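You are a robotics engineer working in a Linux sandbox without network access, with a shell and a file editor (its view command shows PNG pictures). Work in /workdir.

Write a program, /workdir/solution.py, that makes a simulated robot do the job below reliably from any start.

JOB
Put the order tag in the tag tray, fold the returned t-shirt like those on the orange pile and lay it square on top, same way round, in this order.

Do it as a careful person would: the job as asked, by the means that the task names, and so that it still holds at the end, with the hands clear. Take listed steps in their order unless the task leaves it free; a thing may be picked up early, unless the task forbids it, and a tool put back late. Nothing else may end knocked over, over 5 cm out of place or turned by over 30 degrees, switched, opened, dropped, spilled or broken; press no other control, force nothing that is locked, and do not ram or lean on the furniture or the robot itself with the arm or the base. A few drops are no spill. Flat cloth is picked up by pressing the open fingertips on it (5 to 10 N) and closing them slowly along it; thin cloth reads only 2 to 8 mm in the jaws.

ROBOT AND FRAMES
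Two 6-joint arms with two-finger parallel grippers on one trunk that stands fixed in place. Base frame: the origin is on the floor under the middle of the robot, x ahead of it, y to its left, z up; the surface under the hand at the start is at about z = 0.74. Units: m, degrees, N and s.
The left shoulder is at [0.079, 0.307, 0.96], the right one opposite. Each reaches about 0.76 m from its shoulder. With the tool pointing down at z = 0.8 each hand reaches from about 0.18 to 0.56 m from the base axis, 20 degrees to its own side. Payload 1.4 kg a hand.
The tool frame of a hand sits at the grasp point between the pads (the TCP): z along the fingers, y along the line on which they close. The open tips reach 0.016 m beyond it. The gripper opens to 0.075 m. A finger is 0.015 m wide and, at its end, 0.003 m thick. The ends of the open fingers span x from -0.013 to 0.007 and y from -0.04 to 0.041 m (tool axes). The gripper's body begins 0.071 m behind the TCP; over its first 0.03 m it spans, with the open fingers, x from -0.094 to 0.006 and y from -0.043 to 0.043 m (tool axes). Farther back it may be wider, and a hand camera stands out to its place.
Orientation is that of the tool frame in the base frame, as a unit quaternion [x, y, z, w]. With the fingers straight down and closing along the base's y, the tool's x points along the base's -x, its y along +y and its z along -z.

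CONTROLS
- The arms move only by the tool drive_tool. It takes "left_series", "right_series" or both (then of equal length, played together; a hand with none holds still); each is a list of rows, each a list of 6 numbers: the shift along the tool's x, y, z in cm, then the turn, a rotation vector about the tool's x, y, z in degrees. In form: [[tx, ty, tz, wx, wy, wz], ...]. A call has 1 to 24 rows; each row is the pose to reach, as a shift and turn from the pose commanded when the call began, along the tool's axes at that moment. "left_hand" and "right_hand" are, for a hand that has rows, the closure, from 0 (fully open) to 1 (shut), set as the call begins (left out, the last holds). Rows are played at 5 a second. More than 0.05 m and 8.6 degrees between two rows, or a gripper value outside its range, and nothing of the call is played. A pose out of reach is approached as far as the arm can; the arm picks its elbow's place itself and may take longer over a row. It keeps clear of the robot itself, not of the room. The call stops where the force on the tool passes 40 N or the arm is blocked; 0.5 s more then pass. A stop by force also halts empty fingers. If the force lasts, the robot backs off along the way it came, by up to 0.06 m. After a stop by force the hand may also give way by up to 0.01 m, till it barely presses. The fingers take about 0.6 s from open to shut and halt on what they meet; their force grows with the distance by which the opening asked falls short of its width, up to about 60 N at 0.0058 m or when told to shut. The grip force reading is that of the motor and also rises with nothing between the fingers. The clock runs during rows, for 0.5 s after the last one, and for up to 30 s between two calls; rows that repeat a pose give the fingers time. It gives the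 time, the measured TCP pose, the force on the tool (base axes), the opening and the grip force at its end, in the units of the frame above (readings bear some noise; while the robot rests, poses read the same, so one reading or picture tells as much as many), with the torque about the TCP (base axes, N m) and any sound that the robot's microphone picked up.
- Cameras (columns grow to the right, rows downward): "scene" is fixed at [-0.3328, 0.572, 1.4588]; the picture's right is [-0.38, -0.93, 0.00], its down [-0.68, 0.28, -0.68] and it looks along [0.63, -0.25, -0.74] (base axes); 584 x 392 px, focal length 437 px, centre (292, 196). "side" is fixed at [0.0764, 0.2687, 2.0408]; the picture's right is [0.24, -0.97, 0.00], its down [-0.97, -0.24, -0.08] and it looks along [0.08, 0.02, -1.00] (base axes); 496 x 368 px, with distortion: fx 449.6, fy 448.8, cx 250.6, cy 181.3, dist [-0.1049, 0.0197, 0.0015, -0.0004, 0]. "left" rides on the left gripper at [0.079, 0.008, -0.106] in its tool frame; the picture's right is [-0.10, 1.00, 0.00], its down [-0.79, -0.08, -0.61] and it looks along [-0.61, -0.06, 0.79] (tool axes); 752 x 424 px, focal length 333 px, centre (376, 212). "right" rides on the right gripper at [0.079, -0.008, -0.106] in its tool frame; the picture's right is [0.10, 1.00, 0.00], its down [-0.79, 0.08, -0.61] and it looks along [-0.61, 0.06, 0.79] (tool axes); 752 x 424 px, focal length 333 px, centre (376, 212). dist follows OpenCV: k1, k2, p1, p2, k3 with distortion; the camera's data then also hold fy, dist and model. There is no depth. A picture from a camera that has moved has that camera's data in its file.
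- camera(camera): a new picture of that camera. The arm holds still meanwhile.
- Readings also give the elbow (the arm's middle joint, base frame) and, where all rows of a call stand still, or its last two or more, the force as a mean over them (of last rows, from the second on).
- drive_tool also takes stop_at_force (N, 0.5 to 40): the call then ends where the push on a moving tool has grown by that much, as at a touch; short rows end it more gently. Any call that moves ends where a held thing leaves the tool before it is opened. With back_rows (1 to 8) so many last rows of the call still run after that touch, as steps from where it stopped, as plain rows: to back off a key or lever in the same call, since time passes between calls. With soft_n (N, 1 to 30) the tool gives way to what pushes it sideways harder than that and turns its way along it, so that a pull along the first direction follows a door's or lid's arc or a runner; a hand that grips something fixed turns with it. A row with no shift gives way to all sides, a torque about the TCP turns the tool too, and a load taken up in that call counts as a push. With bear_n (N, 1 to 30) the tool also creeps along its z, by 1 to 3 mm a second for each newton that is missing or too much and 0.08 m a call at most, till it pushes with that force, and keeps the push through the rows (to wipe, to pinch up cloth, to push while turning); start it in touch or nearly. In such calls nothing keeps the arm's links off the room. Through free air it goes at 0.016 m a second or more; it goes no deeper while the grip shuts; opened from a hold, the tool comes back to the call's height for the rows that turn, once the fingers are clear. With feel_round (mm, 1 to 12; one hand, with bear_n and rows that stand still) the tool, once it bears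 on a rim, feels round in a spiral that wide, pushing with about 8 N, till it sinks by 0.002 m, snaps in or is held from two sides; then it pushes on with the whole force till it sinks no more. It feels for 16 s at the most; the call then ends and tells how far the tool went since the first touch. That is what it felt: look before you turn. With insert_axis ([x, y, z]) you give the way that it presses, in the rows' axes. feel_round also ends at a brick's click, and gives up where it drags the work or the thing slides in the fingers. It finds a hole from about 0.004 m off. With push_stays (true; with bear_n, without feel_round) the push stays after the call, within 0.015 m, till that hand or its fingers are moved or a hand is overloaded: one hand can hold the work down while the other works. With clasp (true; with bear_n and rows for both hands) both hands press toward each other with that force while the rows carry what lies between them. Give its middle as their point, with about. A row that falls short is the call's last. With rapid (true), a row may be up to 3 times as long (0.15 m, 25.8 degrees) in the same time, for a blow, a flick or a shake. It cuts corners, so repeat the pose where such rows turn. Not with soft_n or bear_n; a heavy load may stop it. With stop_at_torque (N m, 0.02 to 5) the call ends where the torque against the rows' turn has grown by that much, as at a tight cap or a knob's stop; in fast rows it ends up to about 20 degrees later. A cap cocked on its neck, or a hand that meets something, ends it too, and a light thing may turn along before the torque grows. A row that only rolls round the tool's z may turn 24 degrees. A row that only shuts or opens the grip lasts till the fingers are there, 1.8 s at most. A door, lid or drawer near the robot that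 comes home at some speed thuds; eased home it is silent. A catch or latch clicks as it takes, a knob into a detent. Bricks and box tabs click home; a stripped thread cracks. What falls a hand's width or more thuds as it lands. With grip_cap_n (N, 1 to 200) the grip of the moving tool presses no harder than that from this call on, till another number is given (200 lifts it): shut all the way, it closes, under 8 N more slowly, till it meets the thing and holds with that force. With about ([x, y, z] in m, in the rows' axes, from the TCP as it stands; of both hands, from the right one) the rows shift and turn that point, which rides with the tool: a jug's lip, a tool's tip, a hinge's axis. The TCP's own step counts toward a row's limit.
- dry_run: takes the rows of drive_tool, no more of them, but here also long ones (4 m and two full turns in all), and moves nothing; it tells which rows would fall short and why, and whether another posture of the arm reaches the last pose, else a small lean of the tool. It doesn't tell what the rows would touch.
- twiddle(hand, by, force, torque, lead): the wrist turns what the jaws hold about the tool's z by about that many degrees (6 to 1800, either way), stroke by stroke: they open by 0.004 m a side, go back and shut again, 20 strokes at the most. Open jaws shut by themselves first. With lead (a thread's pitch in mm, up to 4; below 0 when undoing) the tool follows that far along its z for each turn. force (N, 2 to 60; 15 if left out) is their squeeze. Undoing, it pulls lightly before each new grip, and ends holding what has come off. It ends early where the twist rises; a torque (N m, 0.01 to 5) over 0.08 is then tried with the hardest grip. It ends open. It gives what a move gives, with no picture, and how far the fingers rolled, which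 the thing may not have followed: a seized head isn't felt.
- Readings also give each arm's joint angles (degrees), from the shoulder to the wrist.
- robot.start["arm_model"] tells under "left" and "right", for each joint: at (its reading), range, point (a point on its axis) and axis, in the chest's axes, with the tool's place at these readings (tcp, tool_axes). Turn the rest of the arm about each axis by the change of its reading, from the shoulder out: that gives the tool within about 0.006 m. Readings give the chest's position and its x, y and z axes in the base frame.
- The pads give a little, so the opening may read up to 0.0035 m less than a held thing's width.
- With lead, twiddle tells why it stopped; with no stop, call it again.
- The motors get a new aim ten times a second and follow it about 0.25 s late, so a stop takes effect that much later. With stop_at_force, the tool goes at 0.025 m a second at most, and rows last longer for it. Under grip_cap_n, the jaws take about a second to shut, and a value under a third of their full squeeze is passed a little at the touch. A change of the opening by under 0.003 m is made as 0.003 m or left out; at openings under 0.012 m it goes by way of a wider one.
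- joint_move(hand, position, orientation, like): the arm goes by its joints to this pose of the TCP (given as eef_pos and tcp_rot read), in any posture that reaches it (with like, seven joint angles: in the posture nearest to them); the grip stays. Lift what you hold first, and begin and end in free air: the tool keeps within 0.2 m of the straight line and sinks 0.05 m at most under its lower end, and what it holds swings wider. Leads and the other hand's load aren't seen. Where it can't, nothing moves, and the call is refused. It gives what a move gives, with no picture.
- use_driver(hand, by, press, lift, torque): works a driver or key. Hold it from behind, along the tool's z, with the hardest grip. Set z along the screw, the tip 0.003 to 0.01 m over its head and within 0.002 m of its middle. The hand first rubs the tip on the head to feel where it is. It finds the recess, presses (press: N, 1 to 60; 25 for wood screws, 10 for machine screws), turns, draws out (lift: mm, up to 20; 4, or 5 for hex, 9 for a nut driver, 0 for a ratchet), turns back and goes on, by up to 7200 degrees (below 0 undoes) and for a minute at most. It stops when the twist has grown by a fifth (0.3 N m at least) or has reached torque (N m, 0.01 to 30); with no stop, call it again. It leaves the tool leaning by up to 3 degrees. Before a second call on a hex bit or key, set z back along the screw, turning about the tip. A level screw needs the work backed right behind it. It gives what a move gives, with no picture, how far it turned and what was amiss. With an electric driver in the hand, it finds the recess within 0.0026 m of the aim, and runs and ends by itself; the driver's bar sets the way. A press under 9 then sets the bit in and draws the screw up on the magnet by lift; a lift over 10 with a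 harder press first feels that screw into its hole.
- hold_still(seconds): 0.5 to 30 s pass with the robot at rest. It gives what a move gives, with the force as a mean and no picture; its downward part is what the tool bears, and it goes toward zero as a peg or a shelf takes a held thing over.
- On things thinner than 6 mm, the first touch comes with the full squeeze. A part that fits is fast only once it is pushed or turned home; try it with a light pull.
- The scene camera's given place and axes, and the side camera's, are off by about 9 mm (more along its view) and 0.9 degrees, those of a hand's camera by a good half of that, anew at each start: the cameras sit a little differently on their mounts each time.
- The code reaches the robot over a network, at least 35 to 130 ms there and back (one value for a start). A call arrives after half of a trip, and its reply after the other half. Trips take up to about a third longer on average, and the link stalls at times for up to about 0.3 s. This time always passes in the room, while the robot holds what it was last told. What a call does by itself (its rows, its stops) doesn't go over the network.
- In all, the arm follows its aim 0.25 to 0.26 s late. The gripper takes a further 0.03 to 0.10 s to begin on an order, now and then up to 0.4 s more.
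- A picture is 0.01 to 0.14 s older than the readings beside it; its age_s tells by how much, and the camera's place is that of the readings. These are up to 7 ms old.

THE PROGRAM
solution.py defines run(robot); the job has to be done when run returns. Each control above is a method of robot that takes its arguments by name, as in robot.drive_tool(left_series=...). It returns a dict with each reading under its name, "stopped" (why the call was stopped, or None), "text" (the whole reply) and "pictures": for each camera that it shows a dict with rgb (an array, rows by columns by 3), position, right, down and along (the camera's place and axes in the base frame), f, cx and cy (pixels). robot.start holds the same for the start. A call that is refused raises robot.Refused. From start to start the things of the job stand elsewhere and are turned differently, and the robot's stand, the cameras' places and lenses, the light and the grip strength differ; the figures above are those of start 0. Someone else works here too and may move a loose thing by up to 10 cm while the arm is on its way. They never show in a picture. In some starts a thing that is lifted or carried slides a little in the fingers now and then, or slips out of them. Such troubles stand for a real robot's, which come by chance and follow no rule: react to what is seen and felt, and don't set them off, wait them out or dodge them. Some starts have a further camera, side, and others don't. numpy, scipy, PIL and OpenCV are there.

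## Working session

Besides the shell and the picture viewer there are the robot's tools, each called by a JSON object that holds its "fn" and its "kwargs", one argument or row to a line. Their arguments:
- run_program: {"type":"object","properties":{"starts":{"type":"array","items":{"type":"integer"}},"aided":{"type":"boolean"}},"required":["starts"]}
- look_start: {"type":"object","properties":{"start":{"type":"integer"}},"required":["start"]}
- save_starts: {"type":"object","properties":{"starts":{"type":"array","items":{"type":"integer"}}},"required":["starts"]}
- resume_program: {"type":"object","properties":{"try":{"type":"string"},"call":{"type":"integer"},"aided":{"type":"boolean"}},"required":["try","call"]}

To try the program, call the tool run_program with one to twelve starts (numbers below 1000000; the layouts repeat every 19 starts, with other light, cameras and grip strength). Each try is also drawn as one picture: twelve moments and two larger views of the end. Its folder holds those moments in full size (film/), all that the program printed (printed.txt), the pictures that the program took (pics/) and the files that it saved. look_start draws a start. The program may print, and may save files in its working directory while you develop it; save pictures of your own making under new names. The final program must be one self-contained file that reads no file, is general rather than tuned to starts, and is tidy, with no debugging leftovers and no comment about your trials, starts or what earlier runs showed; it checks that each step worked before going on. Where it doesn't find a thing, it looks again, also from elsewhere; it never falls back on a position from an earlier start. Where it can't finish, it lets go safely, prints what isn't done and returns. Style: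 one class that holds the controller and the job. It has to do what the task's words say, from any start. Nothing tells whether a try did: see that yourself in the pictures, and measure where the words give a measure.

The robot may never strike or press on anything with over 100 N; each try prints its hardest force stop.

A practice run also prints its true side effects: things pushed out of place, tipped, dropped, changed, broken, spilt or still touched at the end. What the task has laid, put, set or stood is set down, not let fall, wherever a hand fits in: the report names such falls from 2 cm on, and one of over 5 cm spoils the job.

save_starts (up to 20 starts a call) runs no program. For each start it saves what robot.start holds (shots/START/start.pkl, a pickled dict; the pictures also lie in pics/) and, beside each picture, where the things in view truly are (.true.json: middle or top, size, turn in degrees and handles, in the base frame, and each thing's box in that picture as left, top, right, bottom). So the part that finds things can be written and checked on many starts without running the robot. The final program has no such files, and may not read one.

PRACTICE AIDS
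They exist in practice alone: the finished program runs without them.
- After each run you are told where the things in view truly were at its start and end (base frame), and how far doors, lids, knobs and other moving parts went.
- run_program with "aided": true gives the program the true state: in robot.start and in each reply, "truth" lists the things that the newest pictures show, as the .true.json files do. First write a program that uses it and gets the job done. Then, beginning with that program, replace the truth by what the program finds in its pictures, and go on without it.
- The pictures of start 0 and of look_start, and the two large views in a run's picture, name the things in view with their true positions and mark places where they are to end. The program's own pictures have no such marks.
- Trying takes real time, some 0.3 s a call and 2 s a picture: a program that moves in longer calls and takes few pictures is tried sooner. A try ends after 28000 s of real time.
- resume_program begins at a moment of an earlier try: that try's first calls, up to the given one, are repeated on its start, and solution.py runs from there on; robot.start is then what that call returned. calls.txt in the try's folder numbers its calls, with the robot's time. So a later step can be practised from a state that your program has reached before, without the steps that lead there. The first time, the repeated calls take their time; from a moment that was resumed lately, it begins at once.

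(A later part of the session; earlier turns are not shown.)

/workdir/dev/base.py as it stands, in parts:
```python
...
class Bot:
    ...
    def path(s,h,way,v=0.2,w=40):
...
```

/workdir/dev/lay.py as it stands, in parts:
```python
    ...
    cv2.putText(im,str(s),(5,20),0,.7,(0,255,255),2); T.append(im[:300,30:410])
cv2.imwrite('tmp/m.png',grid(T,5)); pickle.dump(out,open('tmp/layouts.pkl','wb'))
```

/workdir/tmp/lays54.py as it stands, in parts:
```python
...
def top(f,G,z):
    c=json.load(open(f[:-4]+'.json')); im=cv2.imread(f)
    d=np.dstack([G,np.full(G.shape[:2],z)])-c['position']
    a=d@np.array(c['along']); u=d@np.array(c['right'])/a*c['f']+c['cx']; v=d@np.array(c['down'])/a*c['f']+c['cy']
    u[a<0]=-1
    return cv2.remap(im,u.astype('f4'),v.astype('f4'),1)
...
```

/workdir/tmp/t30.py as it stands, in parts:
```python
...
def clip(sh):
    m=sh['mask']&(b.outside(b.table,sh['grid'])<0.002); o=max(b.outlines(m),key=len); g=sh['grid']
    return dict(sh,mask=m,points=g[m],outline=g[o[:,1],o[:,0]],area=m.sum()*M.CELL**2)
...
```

View /workdir/tmp/l207.png

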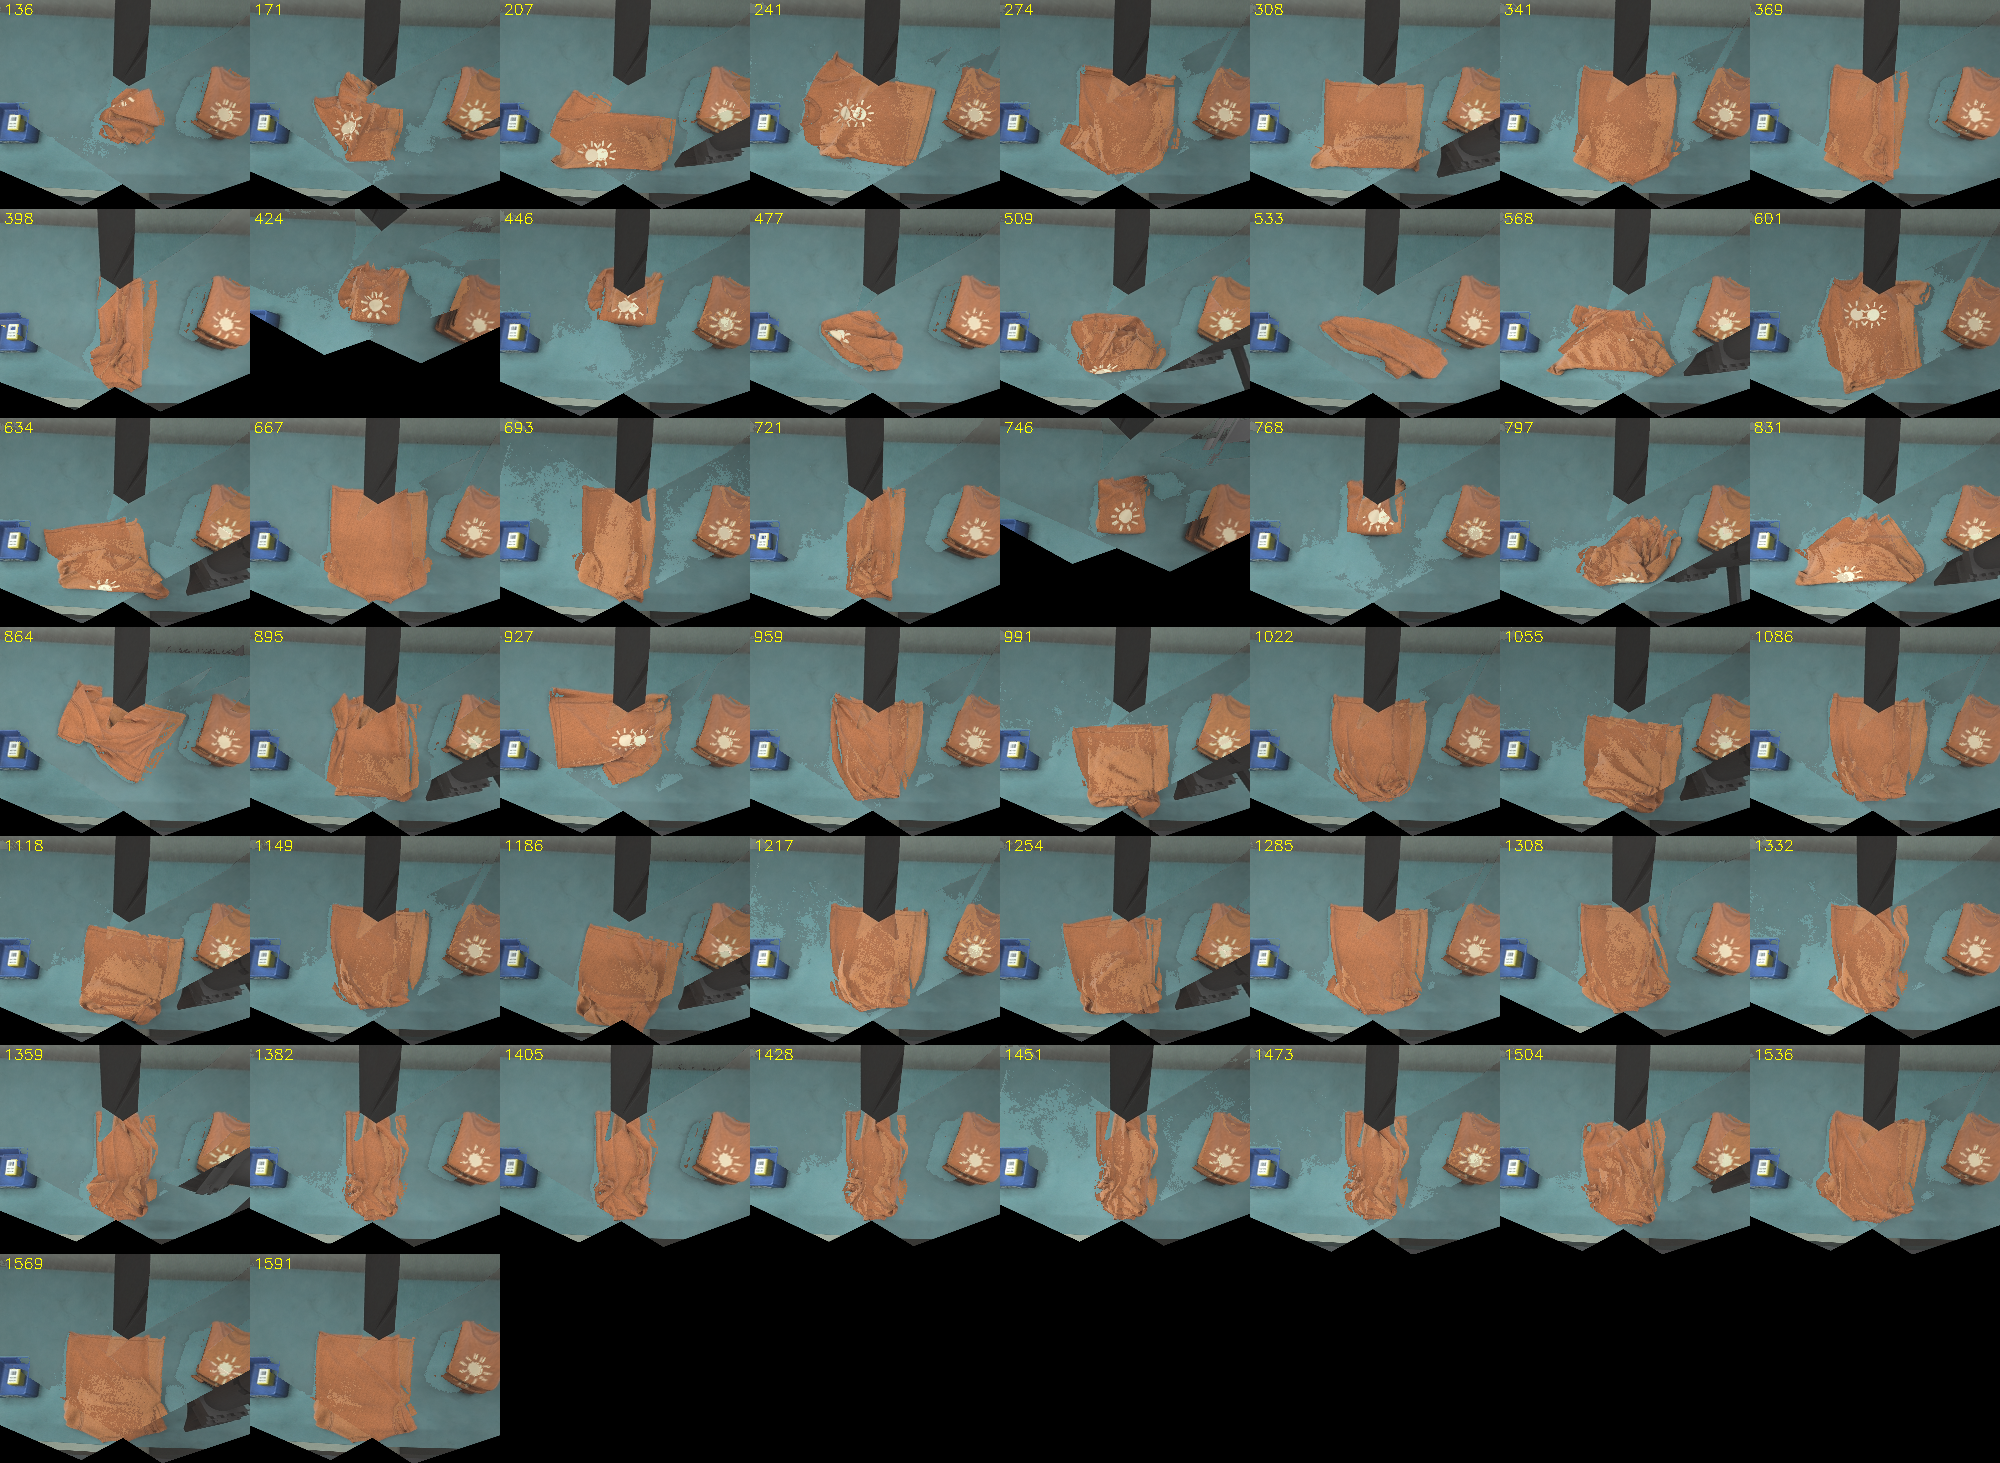

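View /workdir/tmp/l209.png

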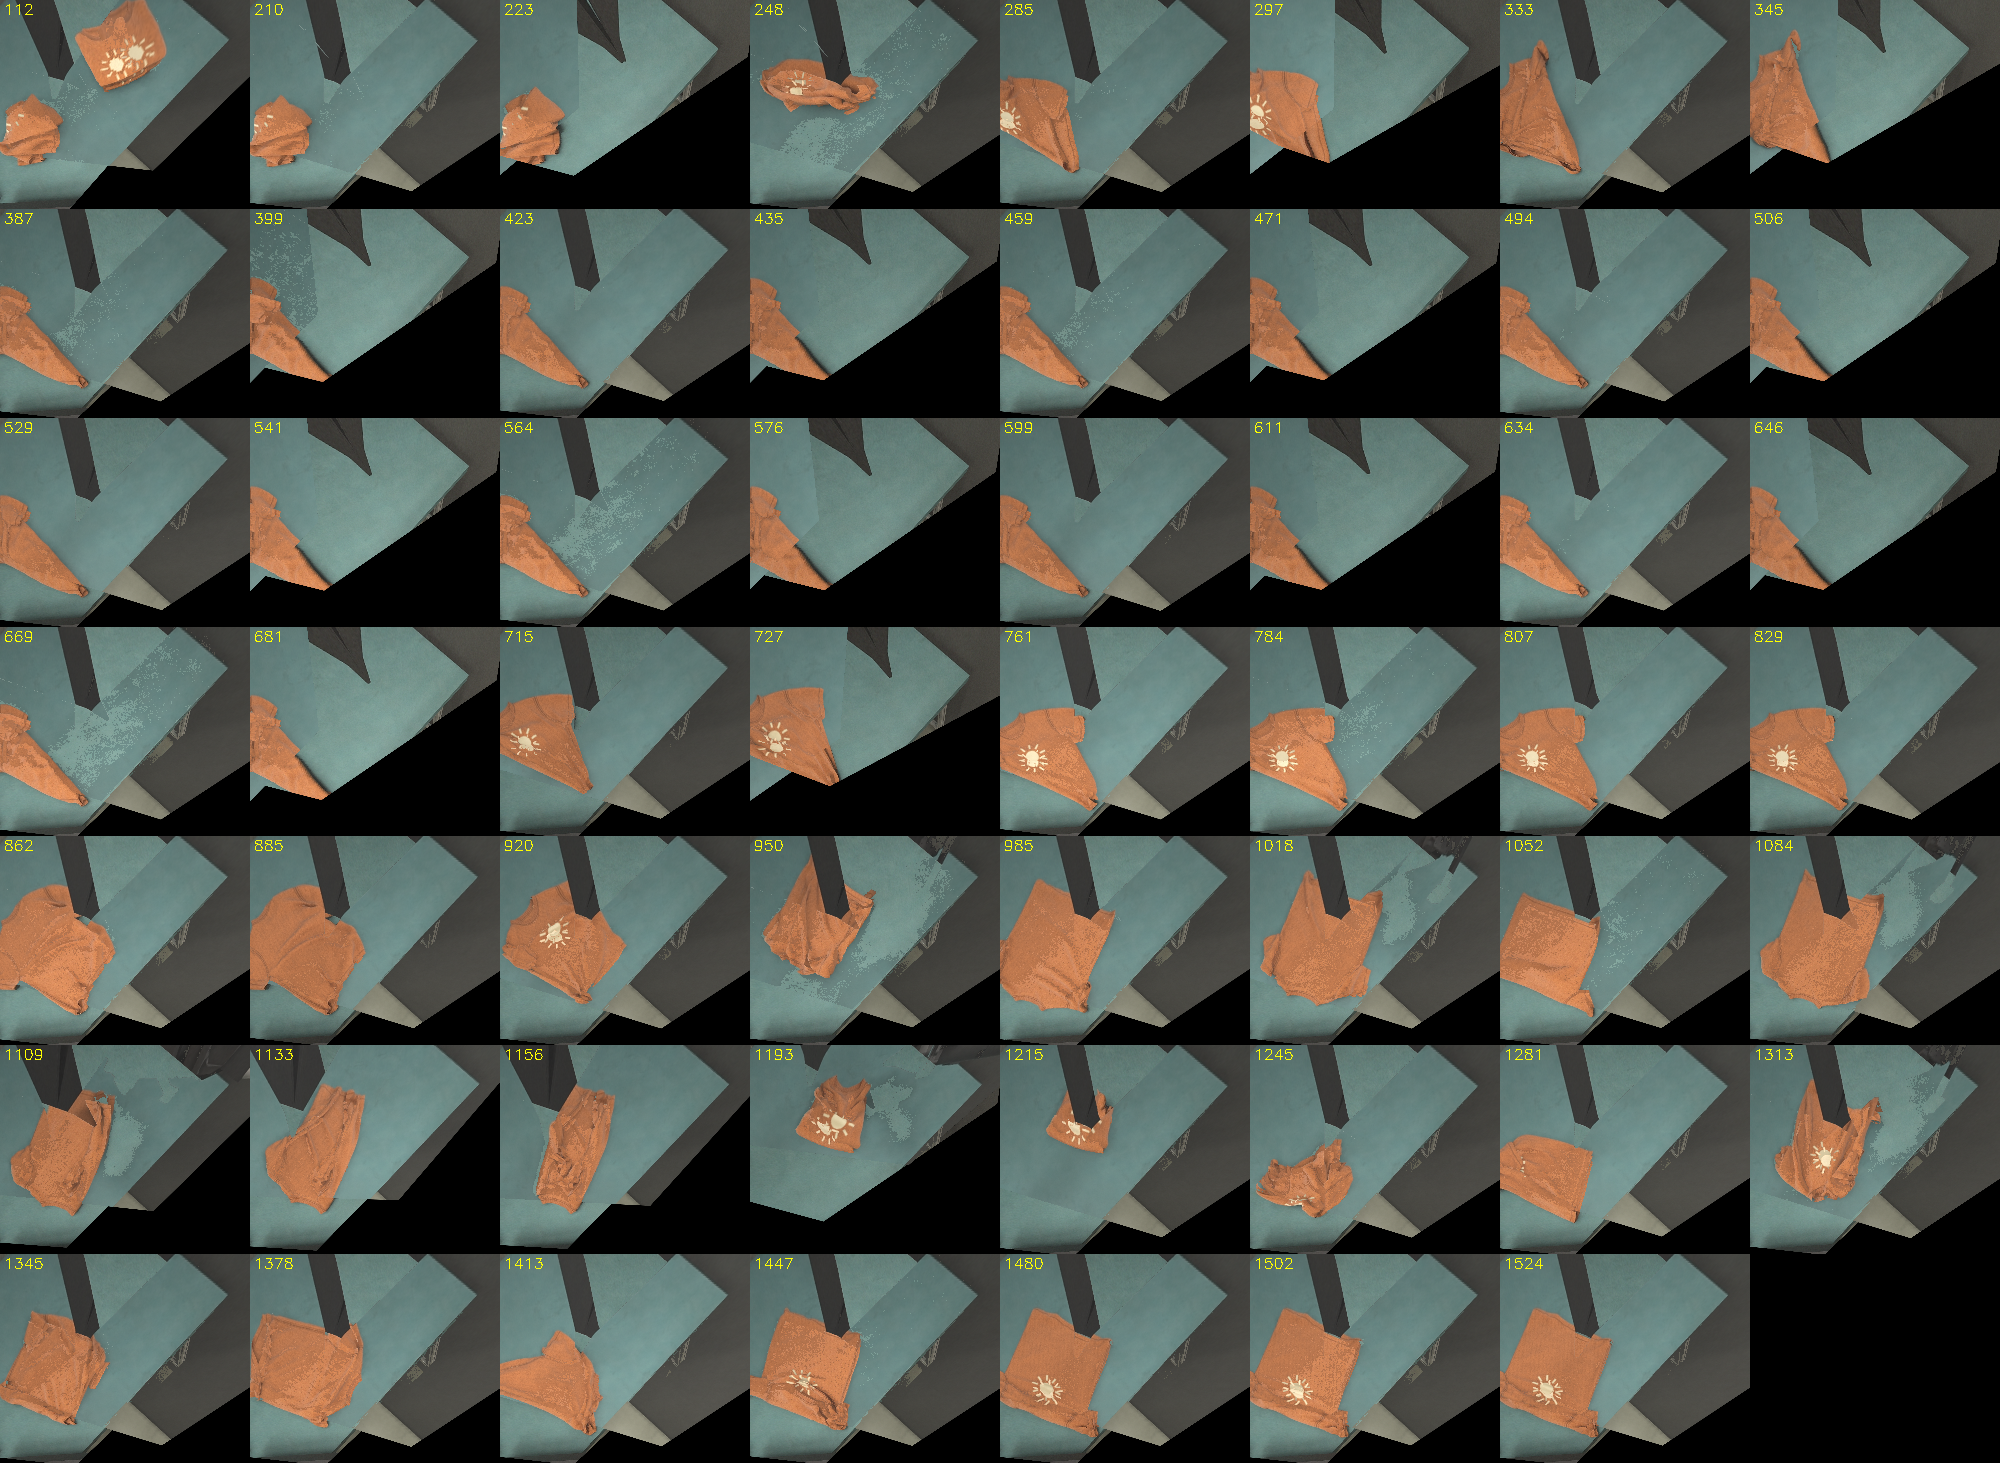

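View /workdir/tmp/l208.png

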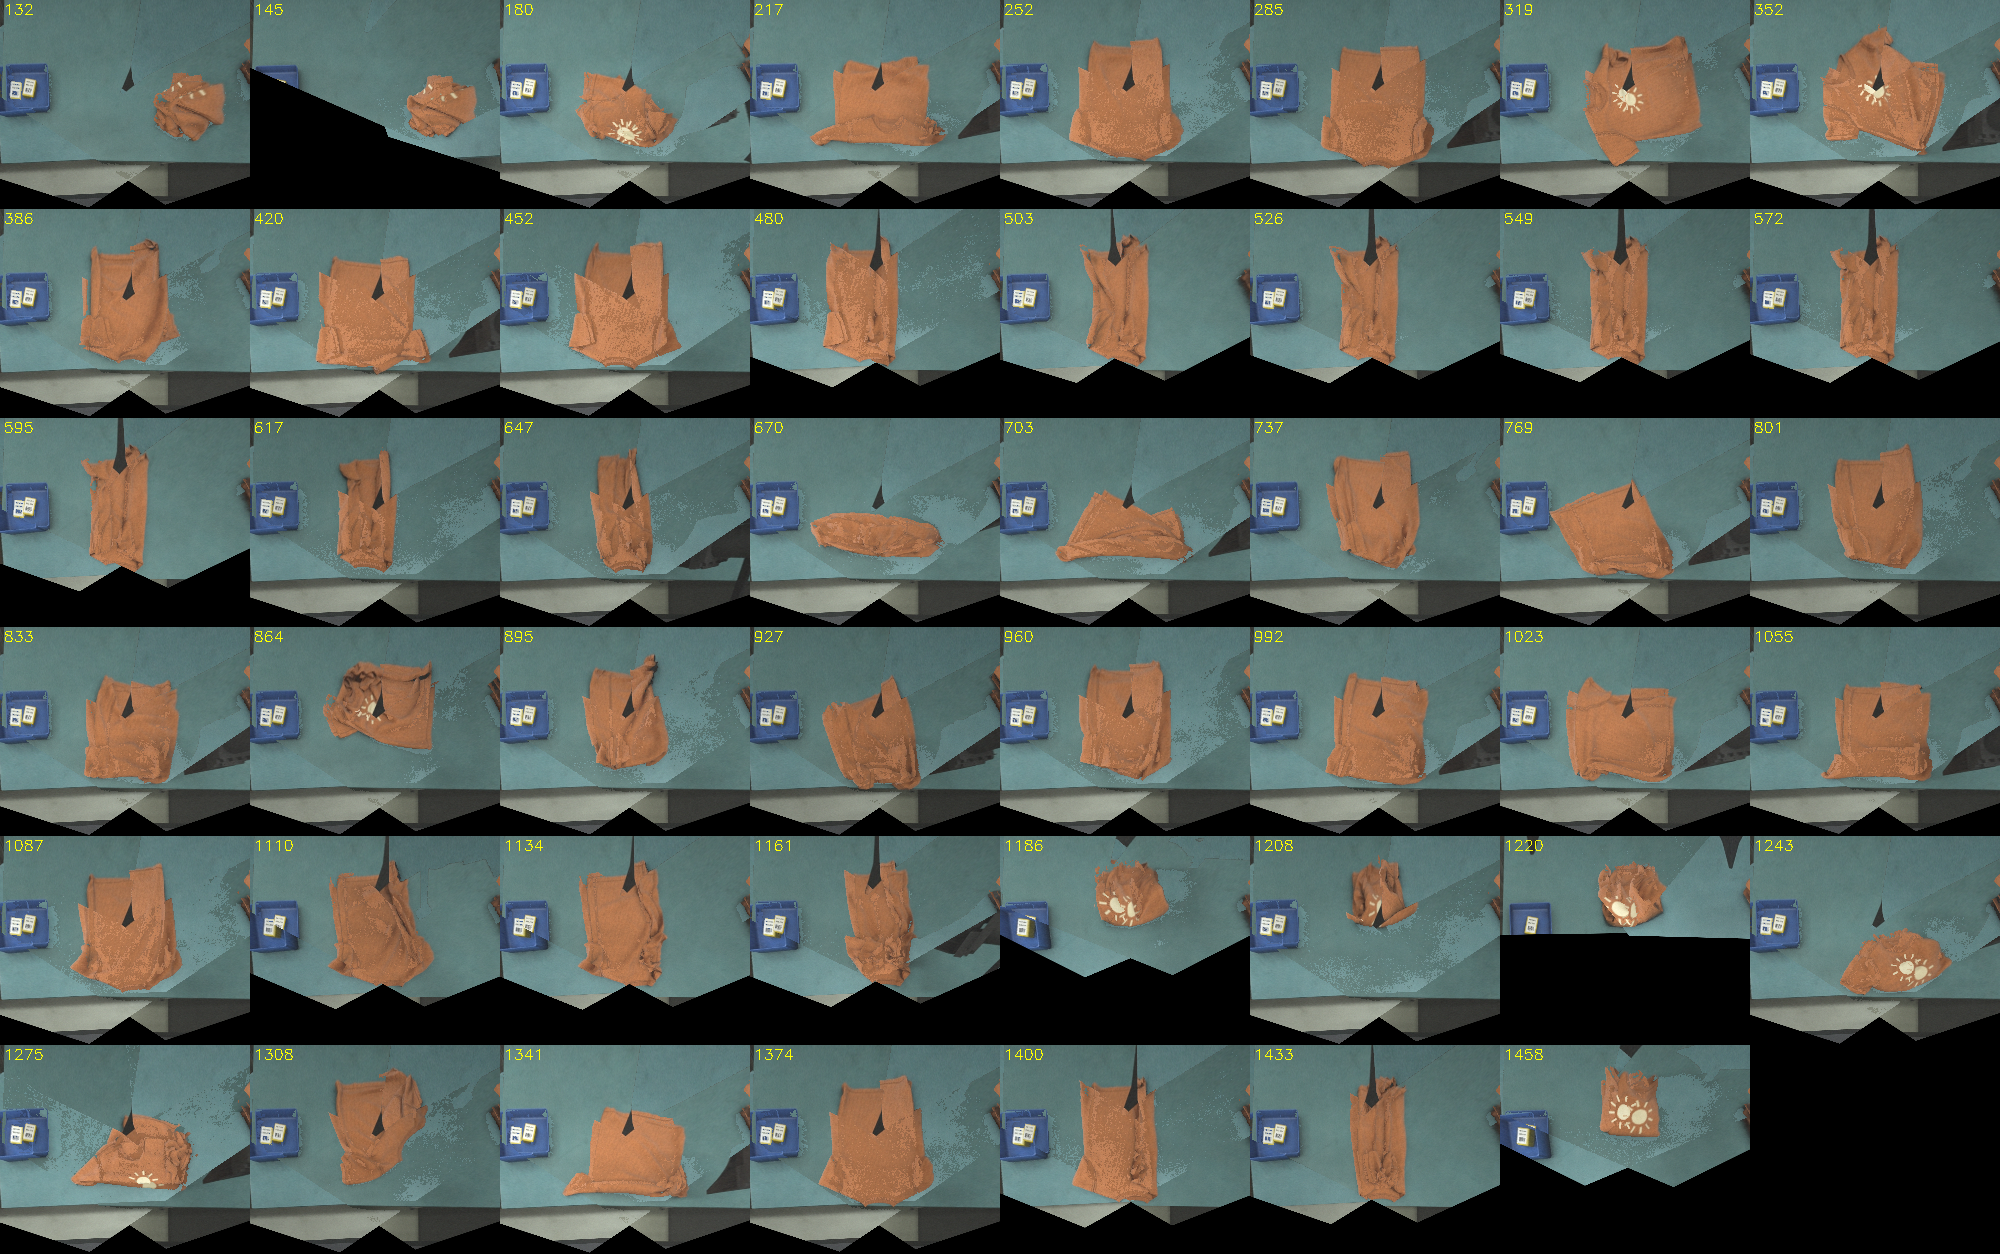

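```bash
cd /workdir; cat > tmp/p54.py <<'E'
import sys; sys.path.insert(0,'tmp')
from lays54 import *
def files(s): return sorted(glob.glob(f'runs/054_start{s}/pics/*.png'),key=lambda f:int(os.path.basename(f).split('_')[0]))
num=lambda f:int(os.path.basename(f).split('_')[0])
F=[f for f in files(203) if num(f)>425 and 'right' in f]
T=[cv2.putText(cv2.resize(cv2.imread(f),None,fx=.5,fy=.5,interpolation=cv2.INTER_AREA),str(num(f)),(3,14),0,.5,(0,255,255),1) for f in F[::2][:25]]
T+=[0*T[0]]*(-len(T)%5)
cv2.imwrite('tmp/m.png',np.vstack([np.hstack(T[i:i+5]) for i in range(0,len(T),5)]))
P={200:(0.58,-0.30,-64),201:(0.51,-0.601,-120),202:(0.552,-0.468,-123),204:(0.43,-0.451,-66),205:(0.418,-0.613,-113),206:(0.462,-0.485,-69),208:(0.559,-0.546,-70),210:(0.18,-0.621,-95),211:(0.545,-0.373,-65)}
T=[]
for s,p in P.items():
    a=np.radians(p[2]+90);R=np.array([[np.cos(a),np.sin(a)],[-np.sin(a),np.cos(a)]])
    X,Y=np.meshgrid(np.arange(.2,-.2,-.001),np.arange(.165,-.165,-.001),indexing='ij'); G=np.dstack([X,Y])@R+p[:2]
    F=[f for f in files(s) if 'right' in f][-2:]
    for f in F:
        im=top(f,G,.82); im=np.clip(im*(200/np.percentile(im[...,2],97)),0,255).astype('u1')
        cv2.rectangle(im,(165-95,200-115),(165+95,200+115),(255,255,255),1)
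        T.append(cv2.putText(im,f'{s} #{num(f)}',(3,14),0,.5,(0,255,255),1))
cv2.imwrite('tmp/m2.png',np.vstack([np.hstack(T[i:i+6]) for i in range(0,len(T),6)]))
T=[]
for s,ns in ((207,range(735,747)),(211,range(390,470))):
    for f in files(s):
        if num(f) in ns and ('left' in f or 'right' in f): T.append(cv2.putText(cv2.resize(cv2.imread(f),None,fx=.5,fy=.5,interpolation=cv2.INTER_AREA),f'{s} {num(f)}',(3,14),0,.5,(0,255,255),1))
T+=[0*T[0]]*(-len(T)%5)
cv2.imwrite('tmp/m3.png',np.vstack([np.hstack(T[i:i+5]) for i in range(0,len(T),5)]))
E
python tmp/p54.py; cat src/z_dev.py | head -102; cat mk.sh; cat src/x11.py; grep -n "self.lays\|leniencies\|MOST_LAYS\|MOST_TRIES" src/[a-i]_*.py
```

```text
import pickle, time, traceback
class Budget(Exception): pass
BUDGET=16; CALLS=1150
class Dev(ShirtFolder):
    def __init__(s, robot):
        super().__init__(robot); s.n=0; s.f=open('trace.txt','w'); s.lf=open('log.pkl','wb'); s.truth={}; s.keep(robot.start); s.t0=time.time()
        s.dump('start',None,{k:v for k,v in robot.start.items() if k!='pictures'},list(robot.start['pictures']))
    def keep(s,r):
        for t in r.get('truth') or []:
            if t['name'].startswith('folded') and t['centre'][2]<0.785: continue
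            s.truth[t['name']]=t
    def dump(s,*a): pickle.dump((s.n,)+a,s.lf); s.lf.flush()
    def say(s,*a): print(f"[{s.n}] t={s.reading['time_s']:.0f}/{time.time()-s.t0:.0f}",*[np.round(x,3) if isinstance(x,(np.ndarray,float)) else x for x in a],file=s.f,flush=True)
    def call(s,control,**k):
        if s.n>CALLS: raise Budget()
        r=super().call(control,**k); s.n+=1; s.keep(r); s.lastreply=r
        d={a:b for a,b in r.items() if a not in('pictures','text')}
        if control=='camera':
            p=dict(r['pictures'][k['camera']]); p['rgb']=cv2.imencode('.jpg',p['rgb'][:,:,::-1],[1,96,cv2.IMWRITE_JPEG_SAMPLING_FACTOR,cv2.IMWRITE_JPEG_SAMPLING_FACTOR_444])[1]; d['pictures']={k['camera']:p}
        s.dump(control,k,d,dict(s.command))
        if r.get('stopped'): s.say('STOP',r['stopped'])
        return r
    def keep_track(s,hand,*a):
        c=s.command[hand]; ok=super().keep_track(hand,*a)
        if not ok: s.say('SHORT',hand,'cmd',c[0],'read',s.read_pose(hand)[0],s.angle_between(c[1],s.read_pose(hand)[1]),s.reading[hand+'_wrist_force'])
        return ok
    def data(s,tag,d): s.dump('data',tag,d,None)
    def watch(s,*a,**k):
        sh=super().watch(*a,**k); s.record(sh); return sh
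    def record(s,sh,**k):
        t=s.truth.get('returned t-shirt',{}); s.data('shirt',dict(outline=sh['outline'],print=sh['print'],truth=t,views=[v['n'] for v in sh['views']],**k)); s.say('shirt area',sh['area'],'open',t.get('lies_open'))
    def shoot(s,c):
        v=super().shoot(c); v['n']=s.n; return v
    def realign(s,h,*a):
        r=super().realign(h,*a); s.ra[h]=r; return r
    ra={}
    def pinch(s,poses,*a,**k):
        ok=super().pinch(poses,*a,**k); s.data('pinch',{h:p[0]+0.015*p[1][:,2] for h,p in poses.items()})
        for h,p in poses.items(): s.say('pinch',h,p[0][:2],'shift',np.round(s.ra[h]*1000),'miss',np.round((s.actual(h)[0]-p[0]-np.r_[s.ra[h],0])*1000),'tilt',round(np.degrees(np.arccos(-p[1][2,2]))),'w',s.grip_width(h))
        return ok
    def set_jaws(s,hands,opening,**k):
        r=super().set_jaws(hands,opening,**k)
        if 'bear_n' in k and not all(map(s.has_cloth,hands)): s.say('EMPTY',[h for h in hands if not s.has_cloth(h)])
        return r
    def judge(s):
        if 'returned t-shirt' not in s.truth: return
        t=s.truth['returned t-shirt']; p=s.truth['folded orange t-shirt']; p=(*p['centre'][:2],p['yaw']+90); L=lambda x:np.round(1000*s.to_local(p,x)).astype(int).tolist()
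        s.say('JUDGE corners',L(t['corners']),'neck',L(t['neck']),'own',L(t['own_corners']),'z',[round(1000*(c[2]-.802)) for c in t['own_corners']+[t['neck']]],'top',round(t['top_z']-.802,3))
    def piles(s):
        T=sorted([t for t in s.lastreply.get('truth') or [] if t['name'].startswith('folded')],key=lambda t:-t['centre'][2]); T=[(*t['centre'][:2],t['yaw']+90) for t in T]
        return T and (np.round(T[0],3), [np.round(np.r_[1000*s.to_local(T[0],t[:2]),t[2]-T[0][2]]).tolist() for t in T[1:]])
    def track_pile(s,*a,**k):
        g=s.places['pile']; V=super().track_pile(*a,**k); s.say('pile guess',g,'seen',s.places['pile'],*s.piles()); return V
    def bear_down(s,h,*a):
        r=super().bear_down(h,*a); s.fs.append(round(s.reading[h+'_wrist_force'][2])); return r
    def drag_pile(s,h,way,*a):
        s.fs=[]; super().drag_pile(h,way,*a); s.say('drag',h,way[0][0],way[-1][0],'tilt',[round(np.degrees(np.arccos(-p[1][2,2]))) for p in way],s.fs)
    def lay_out(s,*a):
        s.say('lay',*a); s.nl+=1; return super().lay_out(*a)
    nl=0
    def plan_grasp(s,*a):
        if s.nl>=BUDGET: raise Budget()
        g=super().plan_grasp(*a); s.say('grasp',g and g[0]); return g
    def lift_and_stretch(s,*a):
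        w=super().lift_and_stretch(*a); s.say('width',w); return w
    def fetch(s,*a): s.say('fetch'); s.nl+=1; return super().fetch(*a)
    def set_down(s): s.say('SETDOWN',s.holding); return super().set_down()
    def spread(s,*a):
        r=super().spread(*a); s.state('flat'); s.say('FLAT',r[1]); return r
    def fold_sides(s,*a):
        r=super().fold_sides(*a); s.state('strip'); s.say('STRIP'); return r
    def is_neat(s,sh,pk):
        r=super().is_neat(sh,pk); sun=s.read_print(sh['views'],s.place_in(pk,PILE_SUN),0.02); s.state('packet')
        s.say('PACKET',r,pk,'out',np.percentile(s.outside(pk,sh['outline']),98),'sun',None if sun is None else np.r_[s.to_local(pk,sun),sun[2]-pk[2]]); return r
    def slide_tray(s,g):
        s.say('tray from',s.places['tray'],'to',g); r=super().slide_tray(g); t=s.truth.get('tag tray',{}); s.say('TRAY',r,s.places['tray'],t.get('centre'),t.get('yaw')); s.state('tray'); return r
    def slide_pile(s,g,*a):
        s.say('pile to',g); r=super().slide_pile(g,*a); s.say('SLID',r,s.places['pile']-g); s.state('slid')
        if not a: s.data('snap',[v['n'] for v in s.view_pile(None)]); s.judge()
        return r
    def inspect_pile(s):
        r=super().inspect_pile(); s.say('INSPECT',r,s.sun); s.state('laid'); s.judge(); s.say(*s.piles()); return r
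    def persist(s,step,tries):
        def logged():
            s.say('STEP',step.__name__)
            try: step()
            except Exception as e: s.say('FAILED',traceback.format_exc()[-700:] if not isinstance(e,RuntimeError) else repr(e)); raise
            s.state(step.__name__)
        logged.__name__=step.__name__
        return super().persist(logged,tries)
    def state(s,tag): s.dump('state',tag,{k:v for k,v in s.__dict__.items() if k in('errors','places','table','truth','holding','homes','sun','sizes','fixtures','casts')},None)
def run(robot):
    s=Dev(robot)
    try: main(s)
    except Exception: s.say(traceback.format_exc())
    s.state('end'); s.say('end')
def restore(s,errors,places,table,casts=None):
    s.casts=casts or dict.fromkeys(errors,(0,0))
    s.errors={k:np.array(v) for k,v in errors.items()}; s.places={k:np.array(v) for k,v in places.items()}; s.table=np.array(table)
    s.fixed_cameras=[k for k in errors if k not in HANDS]; s.fixtures=[*ROBOT_PARTS,s.wall()]; s.state('restored')
#!/bin/bash
cd /workdir; cat src/[a-h]_*.py src/z_dev.py "$@" > solution.py; python -m py_compile solution.py
def main(s): s.work()
src/a_motion.py:74:MOST_LAYS = 32
src/a_motion.py:75:MOST_TRIES = 5
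src/a_motion.py:104:        self.lays = iter(range(MOST_LAYS))
src/a_motion.py:105:        self.leniencies = itertools.count(0.0, 0.003)
src/d_cloth.py:556:        for tolerance, _ in zip(np.linspace(0.009, 0.022, MOST_LAYS // 2), self.lays):
src/g_job.py:91:        self.leniency = next(self.leniencies)
src/g_job.py:129:        while steps and self.persist(steps[0], MOST_TRIES):
/workdir/tmp/p54.py:16: RuntimeWarning: divide by zero encountered in scalar divide
  im=top(f,G,.82); im=np.clip(im*(200/np.percentile(im[...,2],97)),0,255).astype('u1')
/workdir/tmp/p54.py:16: RuntimeWarning: invalid value encountered in multiply
  im=top(f,G,.82); im=np.clip(im*(200/np.percentile(im[...,2],97)),0,255).astype('u1')
/workdir/tmp/p54.py:16: RuntimeWarning: invalid value encountered in cast
  im=top(f,G,.82); im=np.clip(im*(200/np.percentile(im[...,2],97)),0,255).astype('u1')
```

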